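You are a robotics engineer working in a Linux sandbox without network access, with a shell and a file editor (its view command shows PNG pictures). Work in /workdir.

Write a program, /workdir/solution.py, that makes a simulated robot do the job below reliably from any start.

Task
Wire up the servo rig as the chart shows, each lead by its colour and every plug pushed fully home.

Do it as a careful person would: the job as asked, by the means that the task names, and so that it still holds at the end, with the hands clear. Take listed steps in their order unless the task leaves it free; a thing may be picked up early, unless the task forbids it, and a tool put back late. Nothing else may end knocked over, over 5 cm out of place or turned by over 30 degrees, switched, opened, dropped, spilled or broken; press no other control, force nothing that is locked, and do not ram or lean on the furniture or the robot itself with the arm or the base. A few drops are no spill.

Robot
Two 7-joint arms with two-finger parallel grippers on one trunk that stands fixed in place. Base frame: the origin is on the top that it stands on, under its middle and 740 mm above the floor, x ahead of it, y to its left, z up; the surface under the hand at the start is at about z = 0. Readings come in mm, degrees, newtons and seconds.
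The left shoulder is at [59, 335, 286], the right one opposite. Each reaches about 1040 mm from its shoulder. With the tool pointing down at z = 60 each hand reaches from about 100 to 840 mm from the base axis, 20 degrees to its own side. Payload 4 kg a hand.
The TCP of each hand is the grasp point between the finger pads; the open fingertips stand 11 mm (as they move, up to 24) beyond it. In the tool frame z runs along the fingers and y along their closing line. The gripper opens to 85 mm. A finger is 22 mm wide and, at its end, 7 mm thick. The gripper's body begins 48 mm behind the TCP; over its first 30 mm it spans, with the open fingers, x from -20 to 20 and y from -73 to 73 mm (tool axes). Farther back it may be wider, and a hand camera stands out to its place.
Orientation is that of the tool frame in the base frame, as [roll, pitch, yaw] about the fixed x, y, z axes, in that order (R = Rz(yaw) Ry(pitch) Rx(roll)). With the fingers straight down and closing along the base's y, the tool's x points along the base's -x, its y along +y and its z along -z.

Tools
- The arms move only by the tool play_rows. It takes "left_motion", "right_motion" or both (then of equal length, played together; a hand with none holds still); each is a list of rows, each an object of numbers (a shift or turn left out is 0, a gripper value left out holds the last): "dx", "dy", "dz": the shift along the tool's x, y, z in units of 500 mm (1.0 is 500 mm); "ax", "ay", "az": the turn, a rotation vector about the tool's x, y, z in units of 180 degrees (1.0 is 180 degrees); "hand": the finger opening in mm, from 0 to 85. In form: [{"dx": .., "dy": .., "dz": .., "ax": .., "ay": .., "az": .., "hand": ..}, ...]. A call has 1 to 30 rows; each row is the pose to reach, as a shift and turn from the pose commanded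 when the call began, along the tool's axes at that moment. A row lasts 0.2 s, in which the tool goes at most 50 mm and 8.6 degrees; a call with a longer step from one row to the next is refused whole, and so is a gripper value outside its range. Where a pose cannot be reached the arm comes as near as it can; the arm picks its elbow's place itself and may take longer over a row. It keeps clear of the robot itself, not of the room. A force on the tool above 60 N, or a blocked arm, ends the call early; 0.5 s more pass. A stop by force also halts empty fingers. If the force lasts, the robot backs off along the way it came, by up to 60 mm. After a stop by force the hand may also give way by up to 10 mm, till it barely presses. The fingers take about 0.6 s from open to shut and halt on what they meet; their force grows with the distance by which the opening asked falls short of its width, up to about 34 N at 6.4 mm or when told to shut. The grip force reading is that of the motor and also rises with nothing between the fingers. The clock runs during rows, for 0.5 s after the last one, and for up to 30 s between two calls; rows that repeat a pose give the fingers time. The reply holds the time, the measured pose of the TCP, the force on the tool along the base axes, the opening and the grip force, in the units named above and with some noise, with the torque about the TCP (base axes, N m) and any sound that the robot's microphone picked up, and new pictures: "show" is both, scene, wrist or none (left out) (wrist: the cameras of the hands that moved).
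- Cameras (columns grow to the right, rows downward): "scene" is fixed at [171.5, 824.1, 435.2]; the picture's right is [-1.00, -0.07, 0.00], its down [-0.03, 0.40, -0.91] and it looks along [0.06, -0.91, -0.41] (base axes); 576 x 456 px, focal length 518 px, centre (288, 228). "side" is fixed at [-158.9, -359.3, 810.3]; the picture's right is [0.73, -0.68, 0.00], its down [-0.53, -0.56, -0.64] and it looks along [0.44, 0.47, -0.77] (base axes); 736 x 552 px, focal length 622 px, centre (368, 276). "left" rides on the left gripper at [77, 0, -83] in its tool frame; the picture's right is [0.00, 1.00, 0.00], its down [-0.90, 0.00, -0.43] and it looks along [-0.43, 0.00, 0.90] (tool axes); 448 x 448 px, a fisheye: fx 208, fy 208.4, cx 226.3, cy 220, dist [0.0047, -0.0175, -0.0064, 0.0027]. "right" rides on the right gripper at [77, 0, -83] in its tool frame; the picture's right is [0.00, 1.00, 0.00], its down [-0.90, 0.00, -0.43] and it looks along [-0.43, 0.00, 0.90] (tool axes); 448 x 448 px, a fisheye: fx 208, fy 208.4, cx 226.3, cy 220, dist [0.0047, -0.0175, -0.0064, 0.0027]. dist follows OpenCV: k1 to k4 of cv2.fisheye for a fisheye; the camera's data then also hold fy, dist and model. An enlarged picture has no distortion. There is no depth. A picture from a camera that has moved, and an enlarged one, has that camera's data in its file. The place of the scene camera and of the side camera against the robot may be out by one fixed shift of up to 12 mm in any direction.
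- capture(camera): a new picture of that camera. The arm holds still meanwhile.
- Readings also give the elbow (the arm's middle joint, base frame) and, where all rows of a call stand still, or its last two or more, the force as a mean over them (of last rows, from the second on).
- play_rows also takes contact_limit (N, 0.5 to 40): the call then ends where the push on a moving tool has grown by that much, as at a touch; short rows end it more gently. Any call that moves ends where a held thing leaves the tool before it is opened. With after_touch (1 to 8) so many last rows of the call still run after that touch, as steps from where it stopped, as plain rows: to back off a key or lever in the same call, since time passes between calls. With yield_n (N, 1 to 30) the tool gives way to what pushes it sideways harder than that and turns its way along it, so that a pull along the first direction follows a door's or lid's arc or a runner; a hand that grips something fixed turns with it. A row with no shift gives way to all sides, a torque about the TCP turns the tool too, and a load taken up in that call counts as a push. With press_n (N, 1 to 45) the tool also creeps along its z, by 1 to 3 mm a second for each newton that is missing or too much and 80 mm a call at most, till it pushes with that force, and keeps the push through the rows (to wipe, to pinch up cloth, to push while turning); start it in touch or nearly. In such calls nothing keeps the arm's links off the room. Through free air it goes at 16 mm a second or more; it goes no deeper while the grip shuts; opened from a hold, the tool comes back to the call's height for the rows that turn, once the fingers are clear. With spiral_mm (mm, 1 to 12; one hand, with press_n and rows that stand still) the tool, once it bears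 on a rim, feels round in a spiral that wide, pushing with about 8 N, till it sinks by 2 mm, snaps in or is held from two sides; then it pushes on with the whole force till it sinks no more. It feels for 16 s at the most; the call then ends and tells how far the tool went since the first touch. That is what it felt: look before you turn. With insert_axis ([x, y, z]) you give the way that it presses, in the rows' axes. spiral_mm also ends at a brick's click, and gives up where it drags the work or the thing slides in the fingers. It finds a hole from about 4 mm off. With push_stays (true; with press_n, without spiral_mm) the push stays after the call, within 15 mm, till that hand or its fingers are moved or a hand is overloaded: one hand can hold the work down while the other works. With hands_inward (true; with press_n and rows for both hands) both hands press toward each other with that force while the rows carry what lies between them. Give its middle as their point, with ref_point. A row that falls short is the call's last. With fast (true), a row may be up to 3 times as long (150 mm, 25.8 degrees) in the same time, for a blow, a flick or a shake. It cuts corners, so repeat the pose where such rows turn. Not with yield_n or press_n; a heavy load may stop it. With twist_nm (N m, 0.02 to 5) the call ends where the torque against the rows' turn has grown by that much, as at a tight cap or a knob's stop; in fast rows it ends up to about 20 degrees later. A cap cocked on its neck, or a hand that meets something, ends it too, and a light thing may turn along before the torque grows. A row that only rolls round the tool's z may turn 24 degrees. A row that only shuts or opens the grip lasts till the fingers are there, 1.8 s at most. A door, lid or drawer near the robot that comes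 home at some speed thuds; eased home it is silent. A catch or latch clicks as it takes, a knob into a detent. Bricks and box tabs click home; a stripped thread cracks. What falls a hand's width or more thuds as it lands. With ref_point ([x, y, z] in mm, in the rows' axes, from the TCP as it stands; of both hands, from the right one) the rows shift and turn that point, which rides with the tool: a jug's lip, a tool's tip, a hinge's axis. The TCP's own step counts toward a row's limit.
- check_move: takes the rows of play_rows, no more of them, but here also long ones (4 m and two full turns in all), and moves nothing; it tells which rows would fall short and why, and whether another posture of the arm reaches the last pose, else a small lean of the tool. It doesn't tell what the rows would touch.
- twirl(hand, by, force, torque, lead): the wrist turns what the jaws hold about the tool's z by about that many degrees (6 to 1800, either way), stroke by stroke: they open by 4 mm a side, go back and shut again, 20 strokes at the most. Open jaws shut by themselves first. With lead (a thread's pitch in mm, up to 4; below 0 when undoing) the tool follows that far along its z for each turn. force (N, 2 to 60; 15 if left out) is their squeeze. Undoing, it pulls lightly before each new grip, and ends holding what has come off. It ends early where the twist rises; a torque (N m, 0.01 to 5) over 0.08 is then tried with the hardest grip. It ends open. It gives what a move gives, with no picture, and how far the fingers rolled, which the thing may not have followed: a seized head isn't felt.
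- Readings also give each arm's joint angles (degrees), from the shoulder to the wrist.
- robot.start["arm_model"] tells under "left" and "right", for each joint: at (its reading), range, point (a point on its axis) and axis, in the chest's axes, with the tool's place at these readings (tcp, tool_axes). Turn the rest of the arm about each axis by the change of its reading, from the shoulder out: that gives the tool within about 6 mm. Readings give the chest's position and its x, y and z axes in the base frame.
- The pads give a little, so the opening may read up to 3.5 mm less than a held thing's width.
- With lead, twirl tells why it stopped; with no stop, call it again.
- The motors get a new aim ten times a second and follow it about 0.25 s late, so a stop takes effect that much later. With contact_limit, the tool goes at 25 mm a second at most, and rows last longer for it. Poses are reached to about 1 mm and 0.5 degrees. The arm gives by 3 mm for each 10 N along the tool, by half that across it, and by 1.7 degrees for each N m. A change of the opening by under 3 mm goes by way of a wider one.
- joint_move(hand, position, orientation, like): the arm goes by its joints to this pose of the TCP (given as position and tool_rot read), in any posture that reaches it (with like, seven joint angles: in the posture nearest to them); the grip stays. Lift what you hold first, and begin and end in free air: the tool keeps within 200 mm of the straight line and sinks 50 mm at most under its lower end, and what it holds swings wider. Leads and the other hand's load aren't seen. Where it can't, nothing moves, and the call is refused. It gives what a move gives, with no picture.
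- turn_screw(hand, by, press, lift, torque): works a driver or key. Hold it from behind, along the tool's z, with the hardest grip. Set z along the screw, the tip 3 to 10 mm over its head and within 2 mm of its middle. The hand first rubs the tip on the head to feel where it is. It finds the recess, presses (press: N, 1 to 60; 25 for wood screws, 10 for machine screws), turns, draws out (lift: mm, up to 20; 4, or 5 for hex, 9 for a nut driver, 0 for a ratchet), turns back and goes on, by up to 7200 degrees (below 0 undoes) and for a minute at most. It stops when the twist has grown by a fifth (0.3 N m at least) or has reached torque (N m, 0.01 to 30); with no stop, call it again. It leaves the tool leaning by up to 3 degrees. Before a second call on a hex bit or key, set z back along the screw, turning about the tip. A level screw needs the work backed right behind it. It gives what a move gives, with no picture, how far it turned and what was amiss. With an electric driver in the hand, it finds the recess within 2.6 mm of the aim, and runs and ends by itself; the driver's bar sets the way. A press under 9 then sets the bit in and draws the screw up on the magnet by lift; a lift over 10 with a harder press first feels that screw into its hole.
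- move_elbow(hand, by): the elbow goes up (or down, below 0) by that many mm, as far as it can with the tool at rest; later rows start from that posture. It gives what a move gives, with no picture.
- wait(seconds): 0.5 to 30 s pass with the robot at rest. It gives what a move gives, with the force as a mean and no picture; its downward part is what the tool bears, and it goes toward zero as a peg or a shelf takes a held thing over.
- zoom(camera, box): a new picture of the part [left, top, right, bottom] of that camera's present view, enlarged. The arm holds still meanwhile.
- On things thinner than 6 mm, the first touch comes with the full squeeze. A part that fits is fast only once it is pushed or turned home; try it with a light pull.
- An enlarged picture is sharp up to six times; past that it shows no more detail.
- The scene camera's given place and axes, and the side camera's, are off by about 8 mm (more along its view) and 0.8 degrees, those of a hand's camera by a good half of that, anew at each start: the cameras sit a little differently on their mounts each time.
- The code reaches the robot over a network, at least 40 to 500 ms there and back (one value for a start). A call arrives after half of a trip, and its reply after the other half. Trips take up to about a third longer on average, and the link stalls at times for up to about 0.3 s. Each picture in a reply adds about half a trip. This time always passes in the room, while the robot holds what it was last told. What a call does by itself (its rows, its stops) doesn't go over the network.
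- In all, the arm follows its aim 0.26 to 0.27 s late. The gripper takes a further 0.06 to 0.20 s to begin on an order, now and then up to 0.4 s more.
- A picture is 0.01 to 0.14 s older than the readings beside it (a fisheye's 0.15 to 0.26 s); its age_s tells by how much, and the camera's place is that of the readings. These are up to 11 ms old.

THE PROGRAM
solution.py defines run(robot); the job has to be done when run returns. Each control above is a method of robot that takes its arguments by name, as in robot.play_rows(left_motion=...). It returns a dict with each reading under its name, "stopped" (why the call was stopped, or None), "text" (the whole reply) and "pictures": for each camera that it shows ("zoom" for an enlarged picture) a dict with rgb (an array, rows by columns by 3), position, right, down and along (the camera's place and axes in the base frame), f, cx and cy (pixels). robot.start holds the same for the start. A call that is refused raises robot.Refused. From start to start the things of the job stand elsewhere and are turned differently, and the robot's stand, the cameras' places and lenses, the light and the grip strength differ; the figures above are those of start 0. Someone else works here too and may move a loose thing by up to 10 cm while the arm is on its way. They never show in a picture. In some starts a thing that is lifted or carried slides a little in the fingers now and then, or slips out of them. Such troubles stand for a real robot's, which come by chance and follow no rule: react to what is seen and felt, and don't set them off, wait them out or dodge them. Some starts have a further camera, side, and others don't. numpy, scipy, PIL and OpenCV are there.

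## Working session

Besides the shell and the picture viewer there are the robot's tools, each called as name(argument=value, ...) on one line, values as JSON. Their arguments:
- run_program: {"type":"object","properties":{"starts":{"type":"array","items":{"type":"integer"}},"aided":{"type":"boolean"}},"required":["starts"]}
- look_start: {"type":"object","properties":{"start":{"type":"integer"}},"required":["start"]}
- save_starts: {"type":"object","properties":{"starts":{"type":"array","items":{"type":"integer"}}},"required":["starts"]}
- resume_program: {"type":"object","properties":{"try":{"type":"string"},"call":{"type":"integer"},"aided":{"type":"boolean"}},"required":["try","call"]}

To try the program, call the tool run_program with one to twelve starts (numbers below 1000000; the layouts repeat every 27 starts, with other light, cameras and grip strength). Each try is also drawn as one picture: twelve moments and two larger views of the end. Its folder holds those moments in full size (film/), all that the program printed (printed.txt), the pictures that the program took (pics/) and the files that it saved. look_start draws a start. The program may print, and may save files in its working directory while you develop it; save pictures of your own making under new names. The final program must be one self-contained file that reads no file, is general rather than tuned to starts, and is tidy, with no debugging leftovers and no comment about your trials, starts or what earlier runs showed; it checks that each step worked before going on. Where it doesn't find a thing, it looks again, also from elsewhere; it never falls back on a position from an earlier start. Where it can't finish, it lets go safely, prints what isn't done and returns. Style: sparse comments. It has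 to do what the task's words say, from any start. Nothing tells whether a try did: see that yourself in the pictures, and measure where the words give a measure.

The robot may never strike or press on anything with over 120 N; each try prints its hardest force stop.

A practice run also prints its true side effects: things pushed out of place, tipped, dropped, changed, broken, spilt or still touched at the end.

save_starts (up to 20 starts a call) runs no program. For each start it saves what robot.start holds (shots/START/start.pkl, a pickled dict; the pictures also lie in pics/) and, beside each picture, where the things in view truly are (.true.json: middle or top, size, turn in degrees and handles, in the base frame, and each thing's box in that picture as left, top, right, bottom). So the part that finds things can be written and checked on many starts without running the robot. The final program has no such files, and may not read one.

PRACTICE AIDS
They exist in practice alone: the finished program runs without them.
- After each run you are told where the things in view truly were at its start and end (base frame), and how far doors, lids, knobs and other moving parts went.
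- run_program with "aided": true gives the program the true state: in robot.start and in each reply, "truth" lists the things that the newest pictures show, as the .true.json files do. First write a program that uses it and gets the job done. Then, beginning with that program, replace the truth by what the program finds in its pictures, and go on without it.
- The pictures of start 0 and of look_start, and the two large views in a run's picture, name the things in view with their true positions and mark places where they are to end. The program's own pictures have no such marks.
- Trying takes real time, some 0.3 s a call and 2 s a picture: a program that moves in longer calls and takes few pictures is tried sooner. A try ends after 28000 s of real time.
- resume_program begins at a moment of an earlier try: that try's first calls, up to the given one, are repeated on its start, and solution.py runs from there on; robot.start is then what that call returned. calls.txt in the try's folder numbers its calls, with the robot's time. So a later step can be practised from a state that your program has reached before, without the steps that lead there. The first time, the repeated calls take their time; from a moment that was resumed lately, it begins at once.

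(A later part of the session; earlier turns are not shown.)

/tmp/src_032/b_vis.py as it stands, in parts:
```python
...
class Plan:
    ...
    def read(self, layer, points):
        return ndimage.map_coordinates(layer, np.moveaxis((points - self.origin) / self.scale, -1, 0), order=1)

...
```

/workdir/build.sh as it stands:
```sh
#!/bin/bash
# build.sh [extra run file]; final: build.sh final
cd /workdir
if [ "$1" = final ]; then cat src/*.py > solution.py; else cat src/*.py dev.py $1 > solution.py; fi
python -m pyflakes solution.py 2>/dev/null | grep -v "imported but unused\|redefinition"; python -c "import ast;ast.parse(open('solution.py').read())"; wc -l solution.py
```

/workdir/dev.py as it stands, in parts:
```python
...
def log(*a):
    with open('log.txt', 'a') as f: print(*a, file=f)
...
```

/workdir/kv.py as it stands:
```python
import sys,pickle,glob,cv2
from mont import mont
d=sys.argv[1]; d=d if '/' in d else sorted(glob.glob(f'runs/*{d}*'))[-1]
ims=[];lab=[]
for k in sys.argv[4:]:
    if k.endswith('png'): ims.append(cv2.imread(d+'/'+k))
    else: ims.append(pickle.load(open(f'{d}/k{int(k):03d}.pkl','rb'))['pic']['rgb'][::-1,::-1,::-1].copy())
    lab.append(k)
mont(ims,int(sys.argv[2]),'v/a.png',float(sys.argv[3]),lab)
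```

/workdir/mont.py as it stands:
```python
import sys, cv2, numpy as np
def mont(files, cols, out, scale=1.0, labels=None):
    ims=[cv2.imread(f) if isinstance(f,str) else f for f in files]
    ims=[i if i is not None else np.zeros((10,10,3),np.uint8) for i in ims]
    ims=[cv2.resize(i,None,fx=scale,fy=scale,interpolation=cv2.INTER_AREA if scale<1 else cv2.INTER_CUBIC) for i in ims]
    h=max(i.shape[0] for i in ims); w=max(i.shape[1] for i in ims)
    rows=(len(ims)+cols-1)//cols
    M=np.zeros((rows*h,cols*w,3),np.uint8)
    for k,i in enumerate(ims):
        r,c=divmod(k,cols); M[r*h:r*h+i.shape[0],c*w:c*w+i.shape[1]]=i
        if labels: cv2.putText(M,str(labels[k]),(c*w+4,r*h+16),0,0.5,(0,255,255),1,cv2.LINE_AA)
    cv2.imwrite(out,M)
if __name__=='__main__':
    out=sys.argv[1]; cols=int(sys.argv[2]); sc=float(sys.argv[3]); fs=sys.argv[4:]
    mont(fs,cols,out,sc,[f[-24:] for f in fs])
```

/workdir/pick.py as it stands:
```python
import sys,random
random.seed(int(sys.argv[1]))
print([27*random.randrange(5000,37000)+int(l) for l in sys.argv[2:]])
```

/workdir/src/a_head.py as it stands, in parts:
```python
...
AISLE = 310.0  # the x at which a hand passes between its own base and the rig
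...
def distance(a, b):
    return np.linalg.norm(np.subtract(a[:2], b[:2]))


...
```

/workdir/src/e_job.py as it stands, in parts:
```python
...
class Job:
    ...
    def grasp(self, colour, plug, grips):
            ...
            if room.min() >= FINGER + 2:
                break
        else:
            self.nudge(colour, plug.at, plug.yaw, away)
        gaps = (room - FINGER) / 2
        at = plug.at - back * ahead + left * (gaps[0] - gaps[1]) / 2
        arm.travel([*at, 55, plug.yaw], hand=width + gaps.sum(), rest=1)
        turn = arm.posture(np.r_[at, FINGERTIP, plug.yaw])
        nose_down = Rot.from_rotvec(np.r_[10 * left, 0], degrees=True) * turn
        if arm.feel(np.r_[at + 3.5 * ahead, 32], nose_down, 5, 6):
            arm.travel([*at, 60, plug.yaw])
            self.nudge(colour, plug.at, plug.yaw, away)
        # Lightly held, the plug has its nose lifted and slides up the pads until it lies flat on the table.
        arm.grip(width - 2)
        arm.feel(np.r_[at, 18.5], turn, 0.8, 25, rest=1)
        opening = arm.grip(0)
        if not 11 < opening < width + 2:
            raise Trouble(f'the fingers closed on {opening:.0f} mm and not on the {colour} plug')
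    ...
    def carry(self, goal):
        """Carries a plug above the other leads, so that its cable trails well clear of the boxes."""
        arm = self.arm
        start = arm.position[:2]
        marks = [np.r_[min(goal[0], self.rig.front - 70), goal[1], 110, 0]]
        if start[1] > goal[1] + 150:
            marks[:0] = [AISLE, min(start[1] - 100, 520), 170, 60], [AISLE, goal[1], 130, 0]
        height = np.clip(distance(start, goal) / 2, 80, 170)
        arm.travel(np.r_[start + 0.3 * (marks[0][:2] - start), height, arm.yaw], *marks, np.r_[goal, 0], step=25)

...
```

View /workdir/v/a.png

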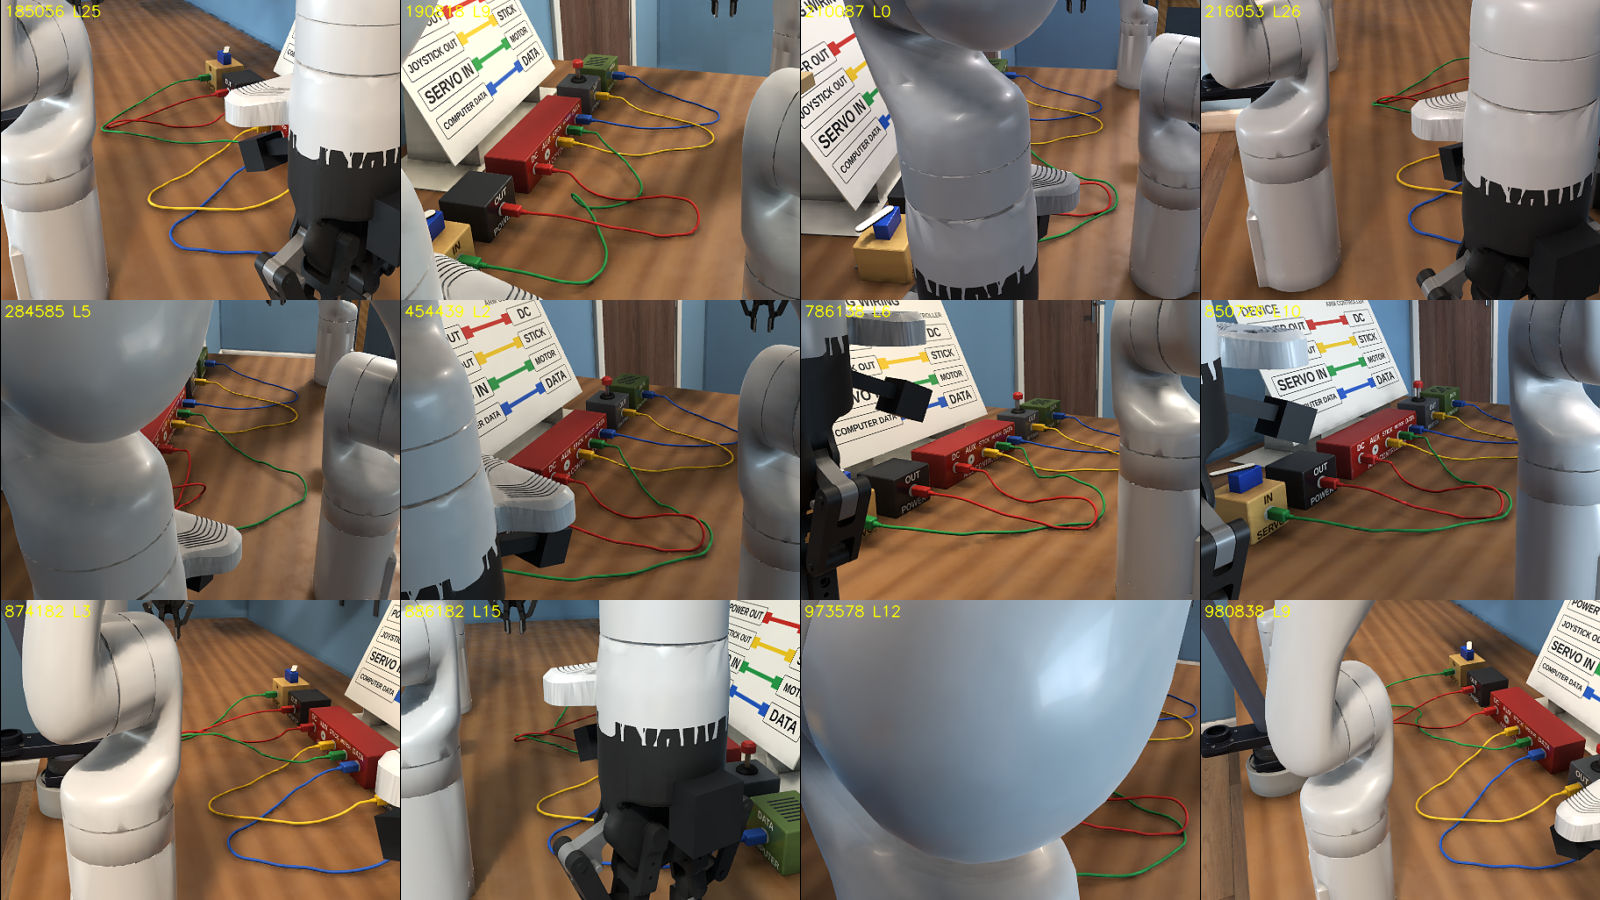

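```bash
cd /workdir && cat > seg.sh <<'E'
#!/bin/bash
# seg.sh run pattern nlines [occurrence] [before]
f=$(ls -d /workdir/runs/*$1 | tail -1)/log.txt
n=$(grep -n "$2" $f | sed -n "${4:-1}p" | cut -d: -f1); n=$((n-${5:-0}))
sed -n "$n,+$3p" $f | sed 's/ J \[[^]]*\]//; s/  */ /g; s/STOP stopped in row/STOP/; s/(.* hand): //' | cut -c1-${W:-150}
E
chmod +x seg.sh; ./seg.sh 033_start973578 "^> plug_in green MOTOR" 85 | grep -v "^< plugs\|^< room\|^> hover\|^< hover\|^< take\|^> take"; ./seg.sh 033_start973578 "^> inspect green MOTOR" 8 2
```

```text
> plug_in green MOTOR
> find green
 #188 394s r 8 [ 290.5 -329. 221.6] [-180. -0. 135.] F [-0. -0. -0.] o 27.7 0.2 
 #189 401s r joint_move [ 230.1 -600.4 139.7] [-180. 0. 105.] F [-1. 0. 1.] o 27.7 0.2 
 #190 403s l 9 [180.4 899. 200.7] [180. -0. -90.] F [-0. 0. -0.] o 49.8 0.0 
 #191 [k040] left capture 
 #192 [k041] left zoom [133, 107, 249, 223] 
 #193 [k042] left zoom [102, 172, 196, 266] 
< find = [P(233.2,878.0/75 0.98) P(310.4,965.0/63 0.97)]
> grasp green P(233.2,878.0/75 0.98) [4 10 17]
 #194 406s l 4 [231.5 878.1 119.9] [-180. -0. -106.] F [-0. -0. 0.] o 27.8 0.1 
 #195 [k043] left zoom [165, 135, 289, 259] 
 #196 407s l 3 [230.1 873.9 56.1] [-180. 0. -109.] F [ 1. -0. 0.] o 27.8 0.1 
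 #197 409s l 5 [232.9 877.9 31.8] [ 180. -10. -109.] F [-1. 0. -0.] o 27.8 0.0 
 #198 410s l 1 [232.8 877.8 31.6] [ 180. -10. -109.] F [0. 0. 1.] o 14.1 5.0 
 #199 414s l 19 [232.8 876. 24.5] [-180. 0. -109.] F [ 1. -1. 10.] o 14.1 5.3 
 #200 416s l 1 [232.6 876.1 24.5] [ 180. 0. -109.] F [1. 0. 9.] o 14.1 28.3 
 #201 416s l 1 [231.2 872.5 47.3] [ 180. -0. -109.] F [ 0. -0. -1.] o 14.1 28.8 
< grasp = [17.00 17.50 True]
> carry [ 387. -104.6 47.5]
 #202 422s l 24 [311.5 350. 158.1] [-180. 0. -136.] F [ 0. -1. 0.] o 14.1 28.0 
 #203 427s l 24 [ 388.9 -106.9 49.4] [-180. 0. -180.] F [0. 0. 1.] o 14.1 27.8 
 #204 429s l 4 [ 400.2 -104.2 49. ] [180. -0. 180.] F [-0. -1. 1.] o 14.1 28.5 
 #205 430s l 4 [ 408.5 -103.5 47.5] [-180. 0. -180.] F [-1. 0. -0.] o 14.1 28.2 
> push [ 428. -104.6 47.5]
 #206 434s l 17 [ 416.8 -104.4 47.9] [180. -1. 180.] F [-1. 0. -0.] o 14.1 28.2 STOP 13 the force on the tool changed by as much as was asked; the com
 #207 442s l 5 [ 424.4 -105.8 52.2] [177. -2. 180.] F [-2. -0. 0.] o 14.1 27.6 STOP 5 it sank and bears again, or is held from two sides; the commande
 #208 444s l 9 [ 424.6 -105.8 52.3] [177. -2. 179.] F [-2. 1. -0.] o 14.1 28.0 STOP 8 the force on the tool changed by as much as was asked; the comma
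< push = False
> withdraw green [ 445. -104.6 30. ]
 #209 447s l 10 [ 395.3 -105.4 51.1] [177. -2. 180.] F [ 0. 0. -1.] o 14.1 28.1 
> lay green [ 360. -104.6]
> carry [360.04 -104.59 45]
 #210 449s l 6 [ 359.4 -104.3 46.6] [-180. -0. 180.] F [0. 0. 0.] o 14.1 28.1 
> put_down green
 #211 451s l 6 [ 360.6 -104.8 26. ] [-180. -0. 180.] F [1. 1. 2.] o 14.1 27.7 STOP 6 the force on the tool changed by as much as was asked; the comman
 #212 452s l 1 [ 360.6 -104.8 25.8] [-180. -0. 180.] F [ 0. 0. -0.] o 28.0 0.0 
 #213 453s l 3 [ 358.7 -104.1 121.8] [-180. 0. -180.] F [ 0. -0. 1.] o 28.0 0.1 
!! TROUBLE in plug_in the green plug did not go into MOTOR
> recover
 #214 454s l 1 [ 358.6 -104.2 121.5] [-180. -0. -180.] F [-0. -0. -1.] o 30.1 0.1 
 #215 455s l 1 [ 358.9 -103.8 129.9] [-180. -0. 180.] F [ 0. -0. -0.] o 30.1 0.1 
> plug_in green MOTOR
> inspect green MOTOR
> standout green [ 445. -104.6 30. ]
 #216 457s l 5 [ 413.7 -104.7 140.6] [ 180. 0. -180.] F [1. 0. 0.] o 28.0 0.0 
 #217 [k044] left zoom [176, 150, 276, 250] 
 #218 459s l 4 [414.7 -90.1 140.9] [ 180. 0. -180.] F [ 0. -0. -0.] o 28.0 0.0 
 #219 [k045] left zoom [164, 150, 264, 250] 
< standout = inf
< inspect = False
> find green
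 #220 461s l 5 [ 316.2 -175. 191.6] [ 180. -0. -180.] F [-0. -0. 0.] o 50.0 0.1 
 #221 [k046] left capture 
 #222 [k047] left zoom [213, 156, 321, 264] 
< find = [P(361.8,-110.3/-4 0.96)]
> grasp green P(361.8,-110.3/-4 0.96) [10 17]
 #223 463s l 4 [ 361.6 -109.5 120.6] [-180. 0. 176.] F [ 0. -0. -0.] o 28.1 0.1 
 #224 [k048] left zoom [162, 132, 290, 260] 
 #225 464s l 3 [ 351.4 -109.6 54.7] [-180. 0. 176.] F [-0. 1. 0.] o 28.1 0.0 
 #226 466s l 5 [ 356. -109.8 30.8] [180. -10. 176.] F [ 1. -1. 0.] o 28.1 0.0 
 #227 467s l 1 [ 356. -109.8 31. ] [180. -10. 176.] F [-0. 0. 0.] o 14.5 5.7 
 #228 471s l 18 [ 354.1 -110.2 24.3] [180. 0. 176.] F [ 0. 4. 12.] o 14.0 4.7 
 #229 472s l 1 [ 354.1 -110.5 24.3] [-180. 0. 176.] F [ 0. 4. 14.] o 14.0 27.8 
 #230 473s l 1 [ 351.1 -110.2 46.6] [-180. 0. 176.] F [-1. -0. 0.] o 14.0 27.4 
< grasp = [23.00 17.30 True]
> carry [ 381. -104.6 47.3]
 #231 475s l 6 [ 381.3 -103.3 46.5] [ 180. 0. -180.] F [ 1. -0. -0.] o 14.0 27.6 
 #232 477s l 5 [ 392.4 -104.7 45.9] [ 180. 0. -180.] F [-0. -0. -1.] o 14.0 28.2 
> inspect green MOTOR
> standout green [ 445. -104.6 30. ]
 #315 628s l 12 [ 416.7 -105.9 137.8] [180. 0. 180.] F [ 0. 0. -0.] o 28.1 0.1 
 #316 [k065] left zoom [176, 148, 278, 250] 
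< standout = 0.62
< inspect = True
> inspect yellow JOYSTICK
 #317 631s l 12 [289.8 331.7 218.9] [-180. -0. -135.] F [-1. -1. 0.] o 28.1 0.1 
 #318 634s l joint_move [229.5 599.9 139.7] [-180. -0. -105.] F [ 0. -1. 1.] o 28.1 0.1 
```

```bash
cd /workdir && ./seg.sh 033_start185056 "fingers closed on 0" 42 1 24| grep -v "^< room\|^> hover\|^< take\|^> take"; for r in 886182 973578 980838; do ./seg.sh 033_start$r "^> plug_in red POWER" 40 | grep "< hover\|< grasp" | head -2; done
```

```text
> let_go blue
 #117 252s r 1 [ 430.4 -375.9 46.2] [180. -0. 180.] F [-0. 0. 0.] o 31.6 0.0 
 #118 253s r 3 [ 377.5 -375.3 139.3] [-180. 1. -180.] F [ 0. -1. -0.] o 31.6 0.1 
> shift yellow [[ 319.6 -69.9 -180. ] [ 244.6 -69.9 -170. ] [ 219.6 -104.9 -90. ] [ 289.5
> find yellow
 #119 256s r 13 [334.7 71. 192.8] [180. -0. 180.] F [ 0. -0. -0.] o 49.4 0.0 
 #120 [k030] right capture 
< plugs yellow 0.45 = [P(242.2,-112.6/-114 0.87) P(202.1,-94.3/-115 0.85)]
 #121 [k031] right zoom [50, 73, 160, 183] 
< plugs yellow 0.50 = [P(242.3,-112.7/-114 0.94) P(202.2,-93.7/-116 0.94)]
< find = [P(242.3,-112.7/-114 0.94) P(202.2,-93.7/-116 0.94)]
> grasp yellow P(202.2,-93.7/-116 0.94) [4 10 17]
 #122 261s r 18 [201. -93. 121.5] [-180. -0. 64.] F [ 0. -0. 0.] o 27.9 0.1 
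 #123 [k032] right zoom [164, 133, 292, 261] 
< plugs yellow 0.50 = [P(202.3,-93.9/-115 0.98) P(242.2,-113.1/-115 0.95)]
< hover = [Plan P(202.3,-93.9/-115 0.98)]
 #124 262s r 3 [203.5 -92.6 55.6] [180. 0. 65.] F [0. 1. 0.] o 27.9 0.0 
 #125 264s r 5 [203.3 -92.8 46.8] [-180. -8. 65.] F [0. 1. 0.] o 27.9 0.0 
 #126 265s r 1 [203.6 -92.6 46.8] [-180. -8. 65.] F [0. 0. 0.] o 11.8 0.1 
 #127 270s r 29 [204.4 -90.5 37.8] [180. 0. 65.] F [ 0. -1. 3.] o 11.8 0.0 STOP 24 the force on the tool changed by as much as was asked; the commande
 #128 272s r 1 [203.4 -89.4 37.8] [180. -0. 65.] F [-0. 1. 4.] o 0.0 33.0 
!! TROUBLE in grasp the fingers closed on 0 mm and not on the yellow plug
> recover
 #129 274s r 1 [203.4 -89.5 37.7] [180. 0. 65.] F [1. 1. 0.] o 30.0 0.1 
 #130 275s r 3 [202.6 -91.8 127.3] [180. -0. 65.] F [ 0. 0. -0.] o 30.0 0.0 
> shift yellow [[ 319.6 -69.9 -180. ] [ 244.6 -69.9 -170. ] [ 219.6 -104.9 -90. ] [ 289.5
> find yellow
 #131 279s r 18 [ 318. -103. 191.7] [-180. -0. -180.] F [-1. 1. 0.] o 49.7 0.1 
 #132 [k033] right capture 
< plugs yellow 0.45 = [P(205.4,-94.1/-118 0.91) P(241.5,-112.3/-115 0.89)]
 #133 [k034] right zoom [169, 36, 301, 168] 
< plugs yellow 0.50 = [P(242.1,-112.1/-115 1.00) P(205.7,-93.9/-118 0.98)]
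< find = [P(242.1,-112.1/-115 1.00) P(205.7,-93.9/-118 0.98)]
> grasp yellow P(205.7,-93.9/-118 0.98) [4 10 17]
 #134 284s r 18 [206.5 -94.7 119.4] [-180. 0. 62.] F [ 0. -0. -0.] o 27.9 0.0 
 #135 [k035] right zoom [161, 133, 289, 261] 
< plugs yellow 0.50 = [P(206.4,-94.5/-119 0.98) P(242.5,-112.8/-114 0.96)]
< hover = [Plan P(206.4,-94.5/-119 0.98)]
< hover = [Plan P(256.6,466.1/88 1.00)]
< grasp = [17.00 17.50 False]
< hover = [Plan P(257.6,464.2/89 1.00)]
< grasp = [17.00 17.50 False]
< hover = [Plan P(243.8,481.0/90 1.00)]
< grasp = [17.00 17.50 False]
```

```bash
cd /workdir && grep "^  #12[4-7] \|^  #13[6-9] \|^  #140 " runs/033_start185056/log.txt | cut -c1-170; grep "^  #23[3-7] " runs/033_start973578/log.txt | cut -c1-190; python kv.py 033_start973578 3 0.9 43 48 65
```

```text
  #124 262s r 3 [203.5 -92.6  55.6] [180.   0.  65.] F [0. 1. 0.] o 27.9 0.0 J [ 51  26 -10 136  15  18 -10]  
  #125 264s r 5 [203.3 -92.8  46.8] [-180.   -8.   65.] F [0. 1. 0.] o 27.9 0.0 J [ 54  26  -4 145  18   1 -11]  
  #126 265s r 1 [203.6 -92.6  46.8] [-180.   -8.   65.] F [0. 0. 0.] o 11.8 0.1 J [ 55  26  -3 145  18   1 -11]  
  #127 270s r 29 [204.4 -90.5  37.8] [180.   0.  65.] F [ 0. -1.  3.] o 11.8 0.0 J [ 54  30  -7 137  16  14 -11]  STOP stopped in row 24 (right hand): the force on the to
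  #136 285s r 3 [208.7 -92.8  53.8] [180.  -0.  61.] F [-1. -0.  0.] o 27.9 0.0 J [ 50  27 -10 136  16  18 -13]  
  #137 291s r 5 [207.8 -92.   31.8] [-180.  -10.   61.] F [0. 1. 0.] o 27.9 0.0 J [ 10  72 -86 145  93  73 -95]  
  #138 292s r 1 [207.8 -92.   31.8] [-180.  -10.   61.] F [ 1.  0. -0.] o 13.9 7.0 J [ 10  72 -86 145  93  73 -95]  
  #139 296s r 18 [208.  -90.2  24.4] [-180.   -0.   61.] F [-1. -0. 19.] o 13.9 7.4 J [ 11  73 -84 136  82  73 -83]  
  #140 297s r 1 [208.3 -90.3  24.4] [-180.   -0.   61.] F [-1. -1. 20.] o 13.9 41.2 J [ 11  73 -84 136  82  73 -83]  
  #233 478s l 4 [ 401.2 -104.4   45.9] [ 180.    0. -180.] F [ 0.  0. -1.] o 14.0 27.9 J [ 31  56 -40  82  39  57 100]  
  #234 482s l 18 [ 411.2 -104.5   48.1] [-180.   -1.  179.] F [-0.  1.  1.] o 14.0 28.3 J [ 30  57 -40  80  39  58 102]  STOP stopped in row 14 (left hand): the force on the tool changed by 
  #235 486s l 5 [ 423.1 -104.6   49.5] [-180.   -4.  180.] F [ 0. -0. -1.] o 14.0 28.5 J [ 28  59 -42  75  37  62 107] HEARD snap STOP stopped in row 5 (left hand): it sank and bears again, 
  #236 488s l 7 [ 423.6 -104.8   49.7] [180.  -5. 179.] F [-19.   5.   5.] o 14.0 28.2 J [ 28  60 -42  73  36  64 108]  
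  #237 490s l 1 [ 423.6 -104.8   49.7] [180.  -5. 179.] F [ 1.  0. -0.] o 28.2 0.0 J [ 28  60 -42  73  36  64 108]  
```

View /workdir/v/a.png

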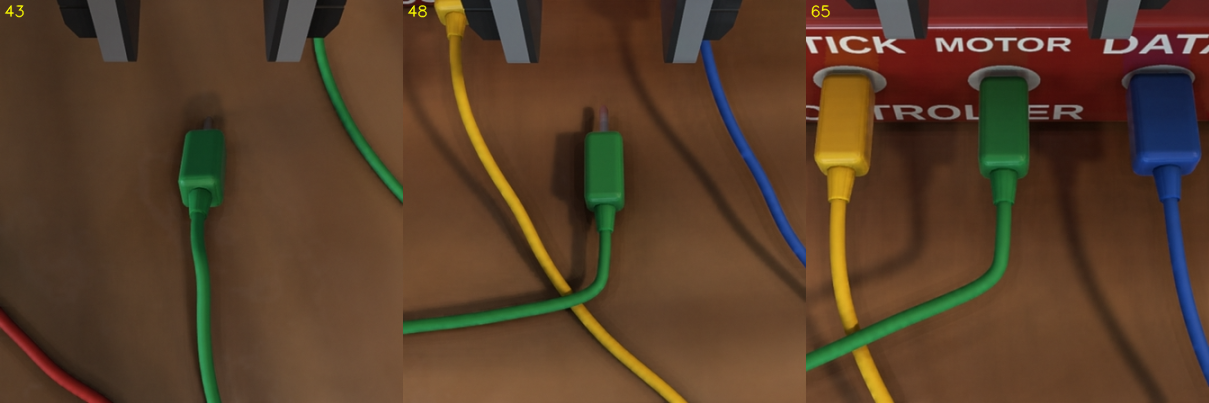

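```bash
cd /workdir && cat > tw.py <<'E'
import re,glob,sys,numpy as np
rows=[]
for pat in sys.argv[1:]:
  for d in sorted(glob.glob(f'runs/{pat}_*')):
    L=open(d+'/log.txt').read().split('\n'); ctx=''
    for i,l in enumerate(L):
        if l.startswith('> shift') or l.startswith('> plug_in'): ctx=' '.join(l.split()[1:4 if 'plug' in l else 3])
        m=re.match(r'< hover = \[Plan P\(([-\d.]+),([-\d.]+)/([-\d]+)',l)
        if m:
            x,y,yaw=map(float,m.groups()); C=[k for k in L[i:i+9] if k.startswith('  #')]
            if any('nudge' in k for k in L[i:i+6]) or len(C)<2: continue
            c=C[1]; side=1 if c.split()[2]=='l' else -1
            z=float(re.search(r'\[(.*?)\]',c).group(1).split()[2]); J=list(map(int,re.search(r'J \[(.*?)\]',c).group(1).split()))
            a=np.radians(yaw); w=np.hypot(x+50*np.cos(a)-60,y+50*np.sin(a)-side*330); r=np.hypot(x-60,y-side*330)
            rows.append((round(w),round(r),z,J,ctx,d[5:]))
rows.sort(key=lambda r:r[0]); print(len(rows))
for r in rows[:16]+rows[-8:]: print(*r)
E
python tw.py 029 032 033
```

```text
479
226 276 36.1 [10, 70, -86, 145, 92, 71, -91] shift yellow 032_start239326
226 276 46.8 [54, 26, -4, 145, 18, 1, -11] shift yellow 033_start185056
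227 277 31.8 [10, 72, -86, 145, 93, 73, -95] shift yellow 033_start185056
230 280 32.6 [9, 72, -86, 145, 93, 73, -96] shift yellow 032_start360678
230 280 31.5 [10, 71, -85, 145, 93, 73, -99] shift yellow 033_start973578
234 276 31.4 [21, 44, -54, 145, 98, 29, -64] shift yellow 033_start190818
235 277 32.9 [48, 31, -13, 145, -8, -3, 45] shift yellow 033_start980838
266 303 32.6 [38, 32, -16, 140, 24, 2, 21] shift yellow 032_start190818
271 239 32.9 [-60, 34, -23, 136, 15, 21, 116] plug_in red POWER 033_start973578
272 240 32.0 [-62, 34, -23, 137, 16, 20, 116] plug_in red POWER 033_start216053
272 239 32.1 [-61, 35, -23, 136, 16, 22, 117] plug_in red POWER 033_start886182
272 238 31.0 [-64, 34, -22, 136, 15, 22, 120] plug_in red POWER 033_start980838
273 240 30.9 [-61, 34, -23, 136, 17, 21, 116] plug_in red POWER 033_start185056
276 242 30.8 [-64, 34, -22, 136, 15, 20, 120] plug_in red POWER 033_start190818
283 330 30.5 [80, 32, 6, 138, 14, 1, -35] shift red 032_start253873
296 258 31.6 [-53, 33, -14, 134, 5, 22, 137] plug_in red DC 032_start190818
691 656 31.6 [-75, 71, -23, 38, 14, 80, 128] plug_in green MOTOR 029_start51605
694 658 31.5 [-76, 72, -25, 36, 16, 81, 132] plug_in green MOTOR 032_start532672
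699 662 31.6 [-74, 72, -23, 35, 16, 82, 134] plug_in green MOTOR 032_start844784
701 656 31.5 [-70, 74, -25, 32, 19, 85, 149] plug_in green MOTOR 029_start103610
703 663 32.0 [-73, 73, -22, 32, 14, 84, 139] plug_in green MOTOR 032_start810733
709 666 33.2 [-74, 76, -30, 26, 24, 89, 144] plug_in green MOTOR 032_start573340
720 671 31.3 [-69, 80, -27, 16, 24, 95, 164] plug_in green MOTOR 032_start808269
724 676 31.0 [-68, 80, -18, 15, 16, 95, 164] plug_in green MOTOR 029_start10001
```

```bash
cd /workdir && python - <<'E'
p='src/e_job.py'; s=open(p).read()
def rep(a,b):
    global s
    assert s.count(a)==1,(a,s.count(a))
    s=s.replace(a,b)
rep("""        nose_down = Rot.from_rotvec(np.r_[10 * left, 0], degrees=True) * turn
""","""        tip = 10 if 255 < distance(at + 50 * ahead, arm.base) < 730 else 0
        nose_down = Rot.from_rotvec(np.r_[tip * left, 0], degrees=True) * turn
""")
rep("marks[:0] = [AISLE, min(start[1] - 100, 520), 170, 60], [AISLE, goal[1], 130, 0]","marks[:0] = [AISLE + 30, min(start[1] - 100, 520), 170, 60], [AISLE, goal[1], 130, 0]")
open(p,'w').write(s)
E
./build.sh; python pick.py 3 12 25 9 1 4 7 8 11 13 14 17 18
```

```text
942 solution.py
[345531, 659338, 616500, 250372, 462298, 945358, 669311, 554402, 688594, 648905, 192986, 670806]
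```

run_program(starts=[345531,659338,616500,250372,462298,945358,669311,554402,688594,648905,192986,670806])

```text
start 345531: the program ran to its end; ended at 707 s after 291 calls; force stops 0; side effects: none; picture: runs/034_start345531/film.png
truly, at the start (base frame, mm): red lead middle [265.0, -351.0, 3.0]; red plug middle [241.0, -204.0, 7.0], turned 1.0 degrees; red plug middle [285.0, -204.0, 7.0], turned 1.0 degrees; yellow lead middle [275.0, 34.0, 3.0]; yellow plug middle [209.0, -94.0, 7.0], turned 149.0 degrees; yellow plug middle [246.0, -117.0, 7.0], turned 149.0 degrees; green lead middle [318.0, -275.0, 3.0]; green plug middle [309.0, -96.0, 7.0], turned -38.0 degrees; green plug middle [344.0, -123.0, 7.0], turned -38.0 degrees; blue lead middle [355.0, 168.0, 3.0]; blue plug middle [340.0, 21.0, 7.0], turned -177.0 degrees; blue plug middle [383.0, 23.0, 7.0], turned -177.0 degrees; wiring chart middle [631.0, -61.0, 161.0], turned -91.0 degrees; light switch rocker middle [734.0, -550.0, 403.0], turned to 7.0 degrees (shut -7.0, open 7.0); purple t-shirt middle [618.0, 450.0, 345.0]
truly, at the end (base frame, mm): red lead middle [291.0, 86.0, 17.0]; red plug middle [431.0, 30.0, 30.0], turned -90.0 degrees; red plug middle [431.0, 140.0, 30.0], turned 90.0 degrees; yellow lead middle [297.0, -181.0, 10.0]; yellow plug middle [433.0, -260.0, 30.0], turned -90.0 degrees; yellow plug middle [433.0, -60.0, 30.0], turned -90.0 degrees; green lead middle [392.0, 56.0, 15.0]; green plug middle [433.0, -105.0, 30.0], turned -144.0 degrees; green plug middle [433.0, 250.0, 30.0], turned -90.0 degrees; blue lead middle [296.0, -270.0, 10.0]; blue plug middle [431.0, -375.0, 30.0], turned -91.0 degrees; blue plug middle [431.0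, -150.0, 30.0], turned -90.0 degrees
truly, parts that move: light switch rocker turns from -7 (shut) to 7 (open) degrees: 7 at the start, 7 to 7 on the way, 7 at the end
All eight plugs are home.

start 659338: the program ran to its end; ended at 685 s after 301 calls; force stops 0; side effects: none; picture: runs/034_start659338/film.png
truly, at the start (base frame, mm): red lead middle [343.0, -358.0, 3.0]; red plug middle [291.0, -219.0, 7.0], turned 12.0 degrees; red plug middle [334.0, -210.0, 7.0], turned 12.0 degrees; yellow lead middle [287.0, 30.0, 3.0]; yellow plug middle [202.0, -95.0, 7.0], turned 154.0 degrees; yellow plug middle [242.0, -114.0, 7.0], turned 154.0 degrees; green lead middle [358.0, -296.0, 4.0]; green plug middle [348.0, -121.0, 7.0], turned -4.0 degrees; green plug middle [392.0, -124.0, 7.0], turned -4.0 degrees; blue lead middle [299.0, 191.0, 3.0]; blue plug middle [357.0, 55.0, 7.0], turned -149.0 degrees; blue plug middle [395.0, 77.0, 7.0], turned -149.0 degrees; wiring chart middle [640.0, -37.0, 161.0], turned -90.0 degrees; purple t-shirt middle [617.0, 450.0, 345.0]
truly, at the end (base frame, mm): red lead middle [293.0, 98.0, 16.0]; red plug middle [431.0, 30.0, 30.0], turned -90.0 degrees; red plug middle [431.0, 140.0, 30.0], turned 90.0 degrees; yellow lead middle [295.0, -169.0, 9.0]; yellow plug middle [434.0, -260.0, 30.0], turned -90.0 degrees; yellow plug middle [433.0, -60.0, 30.0], turned -90.0 degrees; green lead middle [283.0, 93.0, 13.0]; green plug middle [433.0, -105.0, 30.0], turned -90.0 degrees; green plug middle [433.0, 250.0, 30.0], turned 90.0 degrees; blue lead middle [296.0, -270.0, 9.0]; blue plug middle [431.0, -375.0, 30.0], turned -90.0 degrees; blue plug middle [431.0, -150.0, 30.0], turned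 -90.0 degrees
All eight plugs are home.

start 616500: the program ran to its end; ended at 845 s after 428 calls; force stops 0; side effects: none; picture: runs/034_start616500/film.png
truly, at the start (base frame, mm): red lead middle [200.0, -307.0, 5.0]; red plug middle [188.0, -166.0, 7.0], turned -8.0 degrees; red plug middle [235.0, -158.0, 7.0], turned -15.0 degrees; yellow lead middle [179.0, 70.0, 3.0]; yellow plug middle [175.0, -81.0, 7.0], turned -173.0 degrees; yellow plug middle [218.0, -75.0, 7.0], turned -173.0 degrees; green lead middle [230.0, -274.0, 3.0]; green plug middle [333.0, -137.0, 7.0], turned -58.0 degrees; green plug middle [354.0, -140.0, 7.0], turned -33.0 degrees; blue lead middle [384.0, 99.0, 3.0]; blue plug middle [314.0, -32.0, 7.0], turned 160.0 degrees; blue plug middle [355.0, -47.0, 7.0], turned 160.0 degrees; wiring chart middle [630.0, -124.0, 161.0], turned -88.0 degrees; purple t-shirt middle [617.0, 450.0, 345.0]
truly, at the end (base frame, mm): red lead middle [291.0, 86.0, 16.0]; red plug middle [431.0, 30.0, 30.0], turned -90.0 degrees; red plug middle [431.0, 140.0, 29.0], turned 90.0 degrees; yellow lead middle [294.0, -169.0, 10.0]; yellow plug middle [434.0, -260.0, 30.0], turned -90.0 degrees; yellow plug middle [433.0, -60.0, 30.0], turned -90.0 degrees; green lead middle [385.0, 49.0, 22.0]; green plug middle [433.0, 250.0, 30.0], turned 90.0 degrees; green plug middle [434.0, -105.0, 30.0], turned 88.0 degrees; blue lead middle [296.0, -269.0, 9.0]; blue plug middle [431.0, -375.0, 30.0], turned -90.0 degrees; blue plug middle [431.0, -150.0, 30.0], turned -90.0 degrees
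All eight plugs are home.

start 250372: the program ran to its end; ended at 597 s after 300 calls; force stops 0; side effects: none; picture: runs/034_start250372/film.png
truly, at the start (base frame, mm): red lead middle [275.0, -161.0, 5.0]; red plug middle [172.0, -49.0, 7.0], turned 27.0 degrees; red plug middle [214.0, -29.0, 7.0], turned 38.0 degrees; yellow lead middle [275.0, 291.0, 5.0]; yellow plug middle [200.0, 157.0, 7.0], turned 155.0 degrees; yellow plug middle [244.0, 147.0, 7.0], turned 164.0 degrees; green lead middle [237.0, -142.0, 3.0]; green plug middle [283.0, 33.0, 7.0], turned -23.0 degrees; green plug middle [324.0, 15.0, 7.0], turned -16.0 degrees; blue lead middle [308.0, 300.0, 4.0]; blue plug middle [299.0, 155.0, 7.0], turned -178.0 degrees; blue plug middle [344.0, 152.0, 7.0], turned -174.0 degrees; wiring chart middle [638.0, 43.0, 161.0], turned -89.0 degrees; purple t-shirt middle [618.0, 550.0, 345.0]
truly, at the end (base frame, mm): red lead middle [291.0, 188.0, 16.0]; red plug middle [431.0, 130.0, 30.0], turned -90.0 degrees; red plug middle [431.0, 240.0, 30.0], turned 90.0 degrees; yellow lead middle [295.0, -67.0, 8.0]; yellow plug middle [433.0, -160.0, 30.0], turned -90.0 degrees; yellow plug middle [433.0, 40.0, 30.0], turned -90.0 degrees; green lead middle [285.0, 183.0, 14.0]; green plug middle [433.0, -5.0, 30.0], turned -91.0 degrees; green plug middle [433.0, 350.0, 30.0], turned 90.0 degrees; blue lead middle [296.0, -171.0, 9.0]; blue plug middle [431.0, -275.0, 30.0], turned -90.0 degrees; blue plug middle [430.0, -50.0, 29.0], turned -89.0 degrees
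All eight plugs are home.

start 462298: the program ran to its end; ended at 686 s after 337 calls; force stops 0; side effects: none; picture: runs/034_start462298/film.png
truly, at the start (base frame, mm): red lead middle [186.0, -169.0, 5.0]; red plug middle [169.0, -17.0, 7.0], turned 6.0 degrees; red plug middle [192.0, -27.0, 7.0], turned 0.0 degrees; yellow lead middle [276.0, 253.0, 3.0]; yellow plug middle [204.0, 120.0, 7.0], turned 160.0 degrees; yellow plug middle [245.0, 105.0, 7.0], turned 160.0 degrees; green lead middle [222.0, -158.0, 3.0]; green plug middle [285.0, 11.0, 7.0], turned -24.0 degrees; green plug middle [324.0, -9.0, 7.0], turned -28.0 degrees; blue lead middle [419.0, 315.0, 25.0]; blue plug middle [354.0, 188.0, 7.0], turned 162.0 degrees; blue plug middle [395.0, 175.0, 7.0], turned 162.0 degrees; wiring chart middle [625.0, -10.0, 161.0], turned -91.0 degrees; purple t-shirt middle [618.0, 550.0, 345.0]
truly, at the end (base frame, mm): red lead middle [291.0, 189.0, 16.0]; red plug middle [431.0, 130.0, 30.0], turned -90.0 degrees; red plug middle [431.0, 240.0, 30.0], turned 90.0 degrees; yellow lead middle [294.0, -67.0, 9.0]; yellow plug middle [433.0, -160.0, 30.0], turned -90.0 degrees; yellow plug middle [433.0, 40.0, 30.0], turned -90.0 degrees; green lead middle [285.0, 183.0, 14.0]; green plug middle [433.0, -5.0, 30.0], turned -90.0 degrees; green plug middle [433.0, 350.0, 30.0], turned 90.0 degrees; blue lead middle [356.0, -140.0, 12.0]; blue plug middle [431.0, -275.0, 30.0], turned -90.0 degrees; blue plug middle [431.0, -50.0, 30.0], turned -90.0 degrees
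All eight plugs are home.

start 945358: the program ran to its end; ended at 564 s after 289 calls; force stops 0; side effects: none; picture: runs/034_start945358/film.png
truly, at the start (base frame, mm): red lead middle [269.0, -157.0, 3.0]; red plug middle [209.0, -21.0, 7.0], turned 15.0 degrees; red plug middle [251.0, -10.0, 7.0], turned 15.0 degrees; yellow lead middle [313.0, 251.0, 3.0]; yellow plug middle [230.0, 125.0, 7.0], turned 161.0 degrees; yellow plug middle [270.0, 107.0, 7.0], turned 159.0 degrees; green lead middle [360.0, -162.0, 3.0]; green plug middle [342.0, 18.0, 7.0], turned -1.0 degrees; green plug middle [386.0, 17.0, 7.0], turned -1.0 degrees; blue lead middle [331.0, 243.0, 5.0]; blue plug middle [336.0, 99.0, 7.0], turned -163.0 degrees; blue plug middle [383.0, 99.0, 7.0], turned -167.0 degrees; wiring chart middle [642.0, 40.0, 161.0], turned -90.0 degrees; purple t-shirt middle [618.0, 550.0, 345.0]
truly, at the end (base frame, mm): red lead middle [291.0, 189.0, 16.0]; red plug middle [431.0, 130.0, 30.0], turned -90.0 degrees; red plug middle [431.0, 240.0, 30.0], turned 90.0 degrees; yellow lead middle [295.0, -70.0, 8.0]; yellow plug middle [433.0, -160.0, 30.0], turned -90.0 degrees; yellow plug middle [433.0, 40.0, 30.0], turned -90.0 degrees; green lead middle [285.0, 182.0, 14.0]; green plug middle [433.0, -5.0, 30.0], turned -90.0 degrees; green plug middle [433.0, 350.0, 30.0], turned 90.0 degrees; blue lead middle [296.0, -169.0, 9.0]; blue plug middle [431.0, -275.0, 30.0], turned -90.0 degrees; blue plug middle [431.0, -50.0, 30.0], turned -90.0 degrees
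All eight plugs are home.

start 669311: the program ran to its end; ended at 572 s after 292 calls; force stops 0; side effects: none; picture: runs/034_start669311/film.png
truly, at the start (base frame, mm): red lead middle [192.0, -156.0, 3.0]; red plug middle [167.0, -10.0, 7.0], turned 1.0 degrees; red plug middle [211.0, -9.0, 7.0], turned 1.0 degrees; yellow lead middle [336.0, 354.0, 3.0]; yellow plug middle [239.0, 239.0, 7.0], turned 148.0 degrees; yellow plug middle [276.0, 216.0, 7.0], turned 148.0 degrees; green lead middle [383.0, -243.0, 3.0]; green plug middle [352.0, -65.0, 7.0], turned 3.0 degrees; green plug middle [396.0, -63.0, 7.0], turned 3.0 degrees; blue lead middle [396.0, 275.0, 3.0]; blue plug middle [350.0, 136.0, 7.0], turned 168.0 degrees; blue plug middle [393.0, 127.0, 7.0], turned 168.0 degrees; wiring chart middle [629.0, 56.0, 161.0], turned -90.0 degrees; purple t-shirt middle [617.0, 550.0, 345.0]
truly, at the end (base frame, mm): red lead middle [291.0, 191.0, 16.0]; red plug middle [431.0, 130.0, 30.0], turned -90.0 degrees; red plug middle [431.0, 240.0, 30.0], turned 90.0 degrees; yellow lead middle [295.0, -70.0, 9.0]; yellow plug middle [433.0, -160.0, 30.0], turned -90.0 degrees; yellow plug middle [433.0, 40.0, 30.0], turned -90.0 degrees; green lead middle [284.0, 182.0, 13.0]; green plug middle [433.0, -5.0, 30.0], turned -90.0 degrees; green plug middle [433.0, 350.0, 30.0], turned 90.0 degrees; blue lead middle [295.0, -170.0, 9.0]; blue plug middle [431.0, -275.0, 30.0], turned -90.0 degrees; blue plug middle [431.0, -50.0, 30.0], turned -90.0 degrees
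All eight plugs are home.

start 554402: the program ran to its end; ended at 629 s after 278 calls; force stops 0; side effects: none; picture: runs/034_start554402/film.png
truly, at the start (base frame, mm): red lead middle [238.0, -231.0, 3.0]; red plug middle [227.0, -83.0, 7.0], turned -4.0 degrees; red plug middle [271.0, -86.0, 7.0], turned -4.0 degrees; yellow lead middle [273.0, 215.0, 3.0]; yellow plug middle [228.0, 71.0, 7.0], turned 171.0 degrees; yellow plug middle [271.0, 64.0, 7.0], turned 171.0 degrees; green lead middle [377.0, -252.0, 3.0]; green plug middle [371.0, -90.0, 7.0], turned 22.0 degrees; green plug middle [411.0, -74.0, 7.0], turned 22.0 degrees; blue lead middle [379.0, 156.0, 3.0]; blue plug middle [314.0, 23.0, 7.0], turned 162.0 degrees; blue plug middle [356.0, 9.0, 7.0], turned 162.0 degrees; wiring chart middle [642.0, 40.0, 161.0], turned -90.0 degrees; purple t-shirt middle [618.0, 550.0, 345.0]
truly, at the end (base frame, mm): red lead middle [291.0, 189.0, 16.0]; red plug middle [431.0, 130.0, 30.0], turned -90.0 degrees; red plug middle [431.0, 240.0, 30.0], turned 90.0 degrees; yellow lead middle [295.0, -71.0, 8.0]; yellow plug middle [433.0, -160.0, 30.0], turned -90.0 degrees; yellow plug middle [433.0, 40.0, 30.0], turned -90.0 degrees; green lead middle [292.0, 173.0, 20.0]; green plug middle [433.0, -5.0, 30.0], turned -90.0 degrees; green plug middle [433.0, 350.0, 30.0], turned 90.0 degrees; blue lead middle [296.0, -168.0, 9.0]; blue plug middle [431.0, -275.0, 30.0], turned -90.0 degrees; blue plug middle [431.0, -50.0, 30.0], turned -90.0 degrees; purple t-shirt middle [618.0, 550.0, 345.0]
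All eight plugs are home.

start 688594: the program ran to its end; ended at 716 s after 347 calls; force stops 0; side effects: none; picture: runs/034_start688594/film.png
truly, at the start (base frame, mm): red lead middle [217.0, -225.0, 4.0]; red plug middle [207.0, -73.0, 7.0], turned -2.0 degrees; red plug middle [249.0, -84.0, 7.0], turned -10.0 degrees; yellow lead middle [279.0, 300.0, 3.0]; yellow plug middle [232.0, 157.0, 7.0], turned 170.0 degrees; yellow plug middle [275.0, 150.0, 7.0], turned 170.0 degrees; green lead middle [275.0, -261.0, 3.0]; green plug middle [299.0, -83.0, 7.0], turned -13.0 degrees; green plug middle [342.0, -92.0, 7.0], turned -14.0 degrees; blue lead middle [324.0, 230.0, 3.0]; blue plug middle [282.0, 84.0, 7.0], turned -172.0 degrees; blue plug middle [326.0, 90.0, 7.0], turned -172.0 degrees; wiring chart middle [629.0, 28.0, 161.0], turned -89.0 degrees; purple t-shirt middle [617.0, 550.0, 345.0]
truly, at the end (base frame, mm): red lead middle [291.0, 187.0, 17.0]; red plug middle [431.0, 130.0, 30.0], turned -90.0 degrees; red plug middle [431.0, 240.0, 30.0], turned 90.0 degrees; yellow lead middle [294.0, -67.0, 9.0]; yellow plug middle [433.0, -160.0, 30.0], turned -90.0 degrees; yellow plug middle [433.0, 40.0, 30.0], turned -90.0 degrees; green lead middle [311.0, 208.0, 12.0]; green plug middle [433.0, -5.0, 30.0], turned 90.0 degrees; green plug middle [433.0, 350.0, 30.0], turned -90.0 degrees; blue lead middle [296.0, -153.0, 10.0]; blue plug middle [431.0, -275.0, 30.0], turned -90.0 degrees; blue plug middle [431.0, -50.0, 30.0], turned -89.0 degrees
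All eight plugs are home.

start 648905: the program ran to its end; ended at 627 s after 297 calls; force stops 0; side effects: none; picture: runs/034_start648905/film.png
truly, at the start (base frame, mm): red lead middle [126.0, -113.0, 3.0]; red plug middle [190.0, 21.0, 7.0], turned -34.0 degrees; red plug middle [227.0, -4.0, 7.0], turned -34.0 degrees; yellow lead middle [238.0, 330.0, 3.0]; yellow plug middle [158.0, 202.0, 7.0], turned 157.0 degrees; yellow plug middle [198.0, 185.0, 7.0], turned 157.0 degrees; green lead middle [257.0, -245.0, 3.0]; green plug middle [294.0, -68.0, 7.0], turned -19.0 degrees; green plug middle [336.0, -82.0, 7.0], turned -19.0 degrees; blue lead middle [242.0, 185.0, 7.0]; blue plug middle [281.0, 42.0, 7.0], turned -152.0 degrees; blue plug middle [320.0, 62.0, 7.0], turned -152.0 degrees; wiring chart middle [578.0, 46.0, 161.0], turned -90.0 degrees; purple t-shirt middle [567.0, 550.0, 345.0]
truly, at the end (base frame, mm): red lead middle [242.0, 195.0, 16.0]; red plug middle [381.0, 130.0, 30.0], turned -90.0 degrees; red plug middle [381.0, 240.0, 30.0], turned 90.0 degrees; yellow lead middle [245.0, -68.0, 8.0]; yellow plug middle [384.0, -160.0, 30.0], turned -90.0 degrees; yellow plug middle [383.0, 40.0, 30.0], turned -90.0 degrees; green lead middle [234.0, 184.0, 14.0]; green plug middle [383.0, -5.0, 30.0], turned -90.0 degrees; green plug middle [383.0, 350.0, 30.0], turned 90.0 degrees; blue lead middle [245.0, -167.0, 9.0]; blue plug middle [381.0, -275.0, 30.0], turned -90.0 degrees; blue plug middle [381.0, -50.0, 30.0], turned -90.0 degrees
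truly, parts that move: light switch rocker turns from -7 (shut) to 7 (open) degrees: 7 at the start, 7 to 7 on the way, 7 at the end
All eight plugs are home.

start 192986: the program ran to its end; ended at 552 s after 278 calls; force stops 0; side effects: none; picture: runs/034_start192986/film.png
truly, at the start (base frame, mm): red lead middle [254.0, -180.0, 3.0]; red plug middle [175.0, -54.0, 7.0], turned 23.0 degrees; red plug middle [216.0, -37.0, 7.0], turned 23.0 degrees; yellow lead middle [190.0, 212.0, 3.0]; yellow plug middle [189.0, 61.0, 7.0], turned -172.0 degrees; yellow plug middle [232.0, 67.0, 7.0], turned -172.0 degrees; green lead middle [364.0, -170.0, 3.0]; green plug middle [291.0, -5.0, 7.0], turned 17.0 degrees; green plug middle [333.0, 8.0, 7.0], turned 17.0 degrees; blue lead middle [306.0, 276.0, 3.0]; blue plug middle [365.0, 140.0, 7.0], turned -148.0 degrees; blue plug middle [402.0, 163.0, 7.0], turned -148.0 degrees; wiring chart middle [634.0, 97.0, 161.0], turned -92.0 degrees; purple t-shirt middle [618.0, 550.0, 345.0]
truly, at the end (base frame, mm): red lead middle [291.0, 188.0, 16.0]; red plug middle [431.0, 130.0, 30.0], turned -90.0 degrees; red plug middle [431.0, 240.0, 30.0], turned 90.0 degrees; yellow lead middle [295.0, -71.0, 8.0]; yellow plug middle [433.0, -160.0, 30.0], turned -90.0 degrees; yellow plug middle [433.0, 40.0, 30.0], turned -90.0 degrees; green lead middle [284.0, 181.0, 13.0]; green plug middle [433.0, -5.0, 30.0], turned -90.0 degrees; green plug middle [433.0, 350.0, 30.0], turned 90.0 degrees; blue lead middle [296.0, -170.0, 9.0]; blue plug middle [431.0, -275.0, 30.0], turned -91.0 degrees; blue plug middle [431.0, -50.0, 30.0], turned -90.0 degrees
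All eight plugs are home.

start 670806: the program ran to its end; ended at 597 s after 278 calls; force stops 0; side effects: none; picture: runs/034_start670806/film.png
truly, at the start (base frame, mm): red lead middle [223.0, -225.0, 3.0]; red plug middle [198.0, -79.0, 7.0], turned 1.0 degrees; red plug middle [242.0, -78.0, 7.0], turned 1.0 degrees; yellow lead middle [247.0, 142.0, 3.0]; yellow plug middle [181.0, 13.0, 7.0], turned 150.0 degrees; yellow plug middle [219.0, -9.0, 7.0], turned 150.0 degrees; green lead middle [332.0, -151.0, 3.0]; green plug middle [316.0, 29.0, 7.0], turned -2.0 degrees; green plug middle [360.0, 27.0, 7.0], turned -2.0 degrees; blue lead middle [391.0, 316.0, 3.0]; blue plug middle [322.0, 184.0, 7.0], turned 161.0 degrees; blue plug middle [364.0, 170.0, 7.0], turned 161.0 degrees; purple t-shirt middle [617.0, 550.0, 345.0]; wiring chart middle [637.0, 25.0, 161.0], turned -90.0 degrees; light switch rocker middle [734.0, -450.0, 403.0], turned to 7.0 degrees (shut -7.0, open 7.0)
truly, at the end (base frame, mm): red lead middle [291.0, 190.0, 16.0]; red plug middle [431.0, 130.0, 30.0], turned -90.0 degrees; red plug middle [431.0, 240.0, 30.0], turned 90.0 degrees; yellow lead middle [298.0, -82.0, 8.0]; yellow plug middle [433.0, -160.0, 30.0], turned -90.0 degrees; yellow plug middle [433.0, 40.0, 30.0], turned -90.0 degrees; green lead middle [285.0, 182.0, 14.0]; green plug middle [433.0, -5.0, 30.0], turned -90.0 degrees; green plug middle [433.0, 350.0, 30.0], turned 90.0 degrees; blue lead middle [296.0, -170.0, 10.0]; blue plug middle [431.0, -275.0, 30.0], turned -90.0 degrees; blue plug middle [431.0, -50.0, 30.0], turned -90.0 degrees; purple t-shirt middle [617.0, 550.0, 345.0]
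truly, parts that move: light switch rocker turns from -7 (shut) to 7 (open) degrees: 7 at the start, 7 to 7 on the way, 7 at the end
All eight plugs are home.
```

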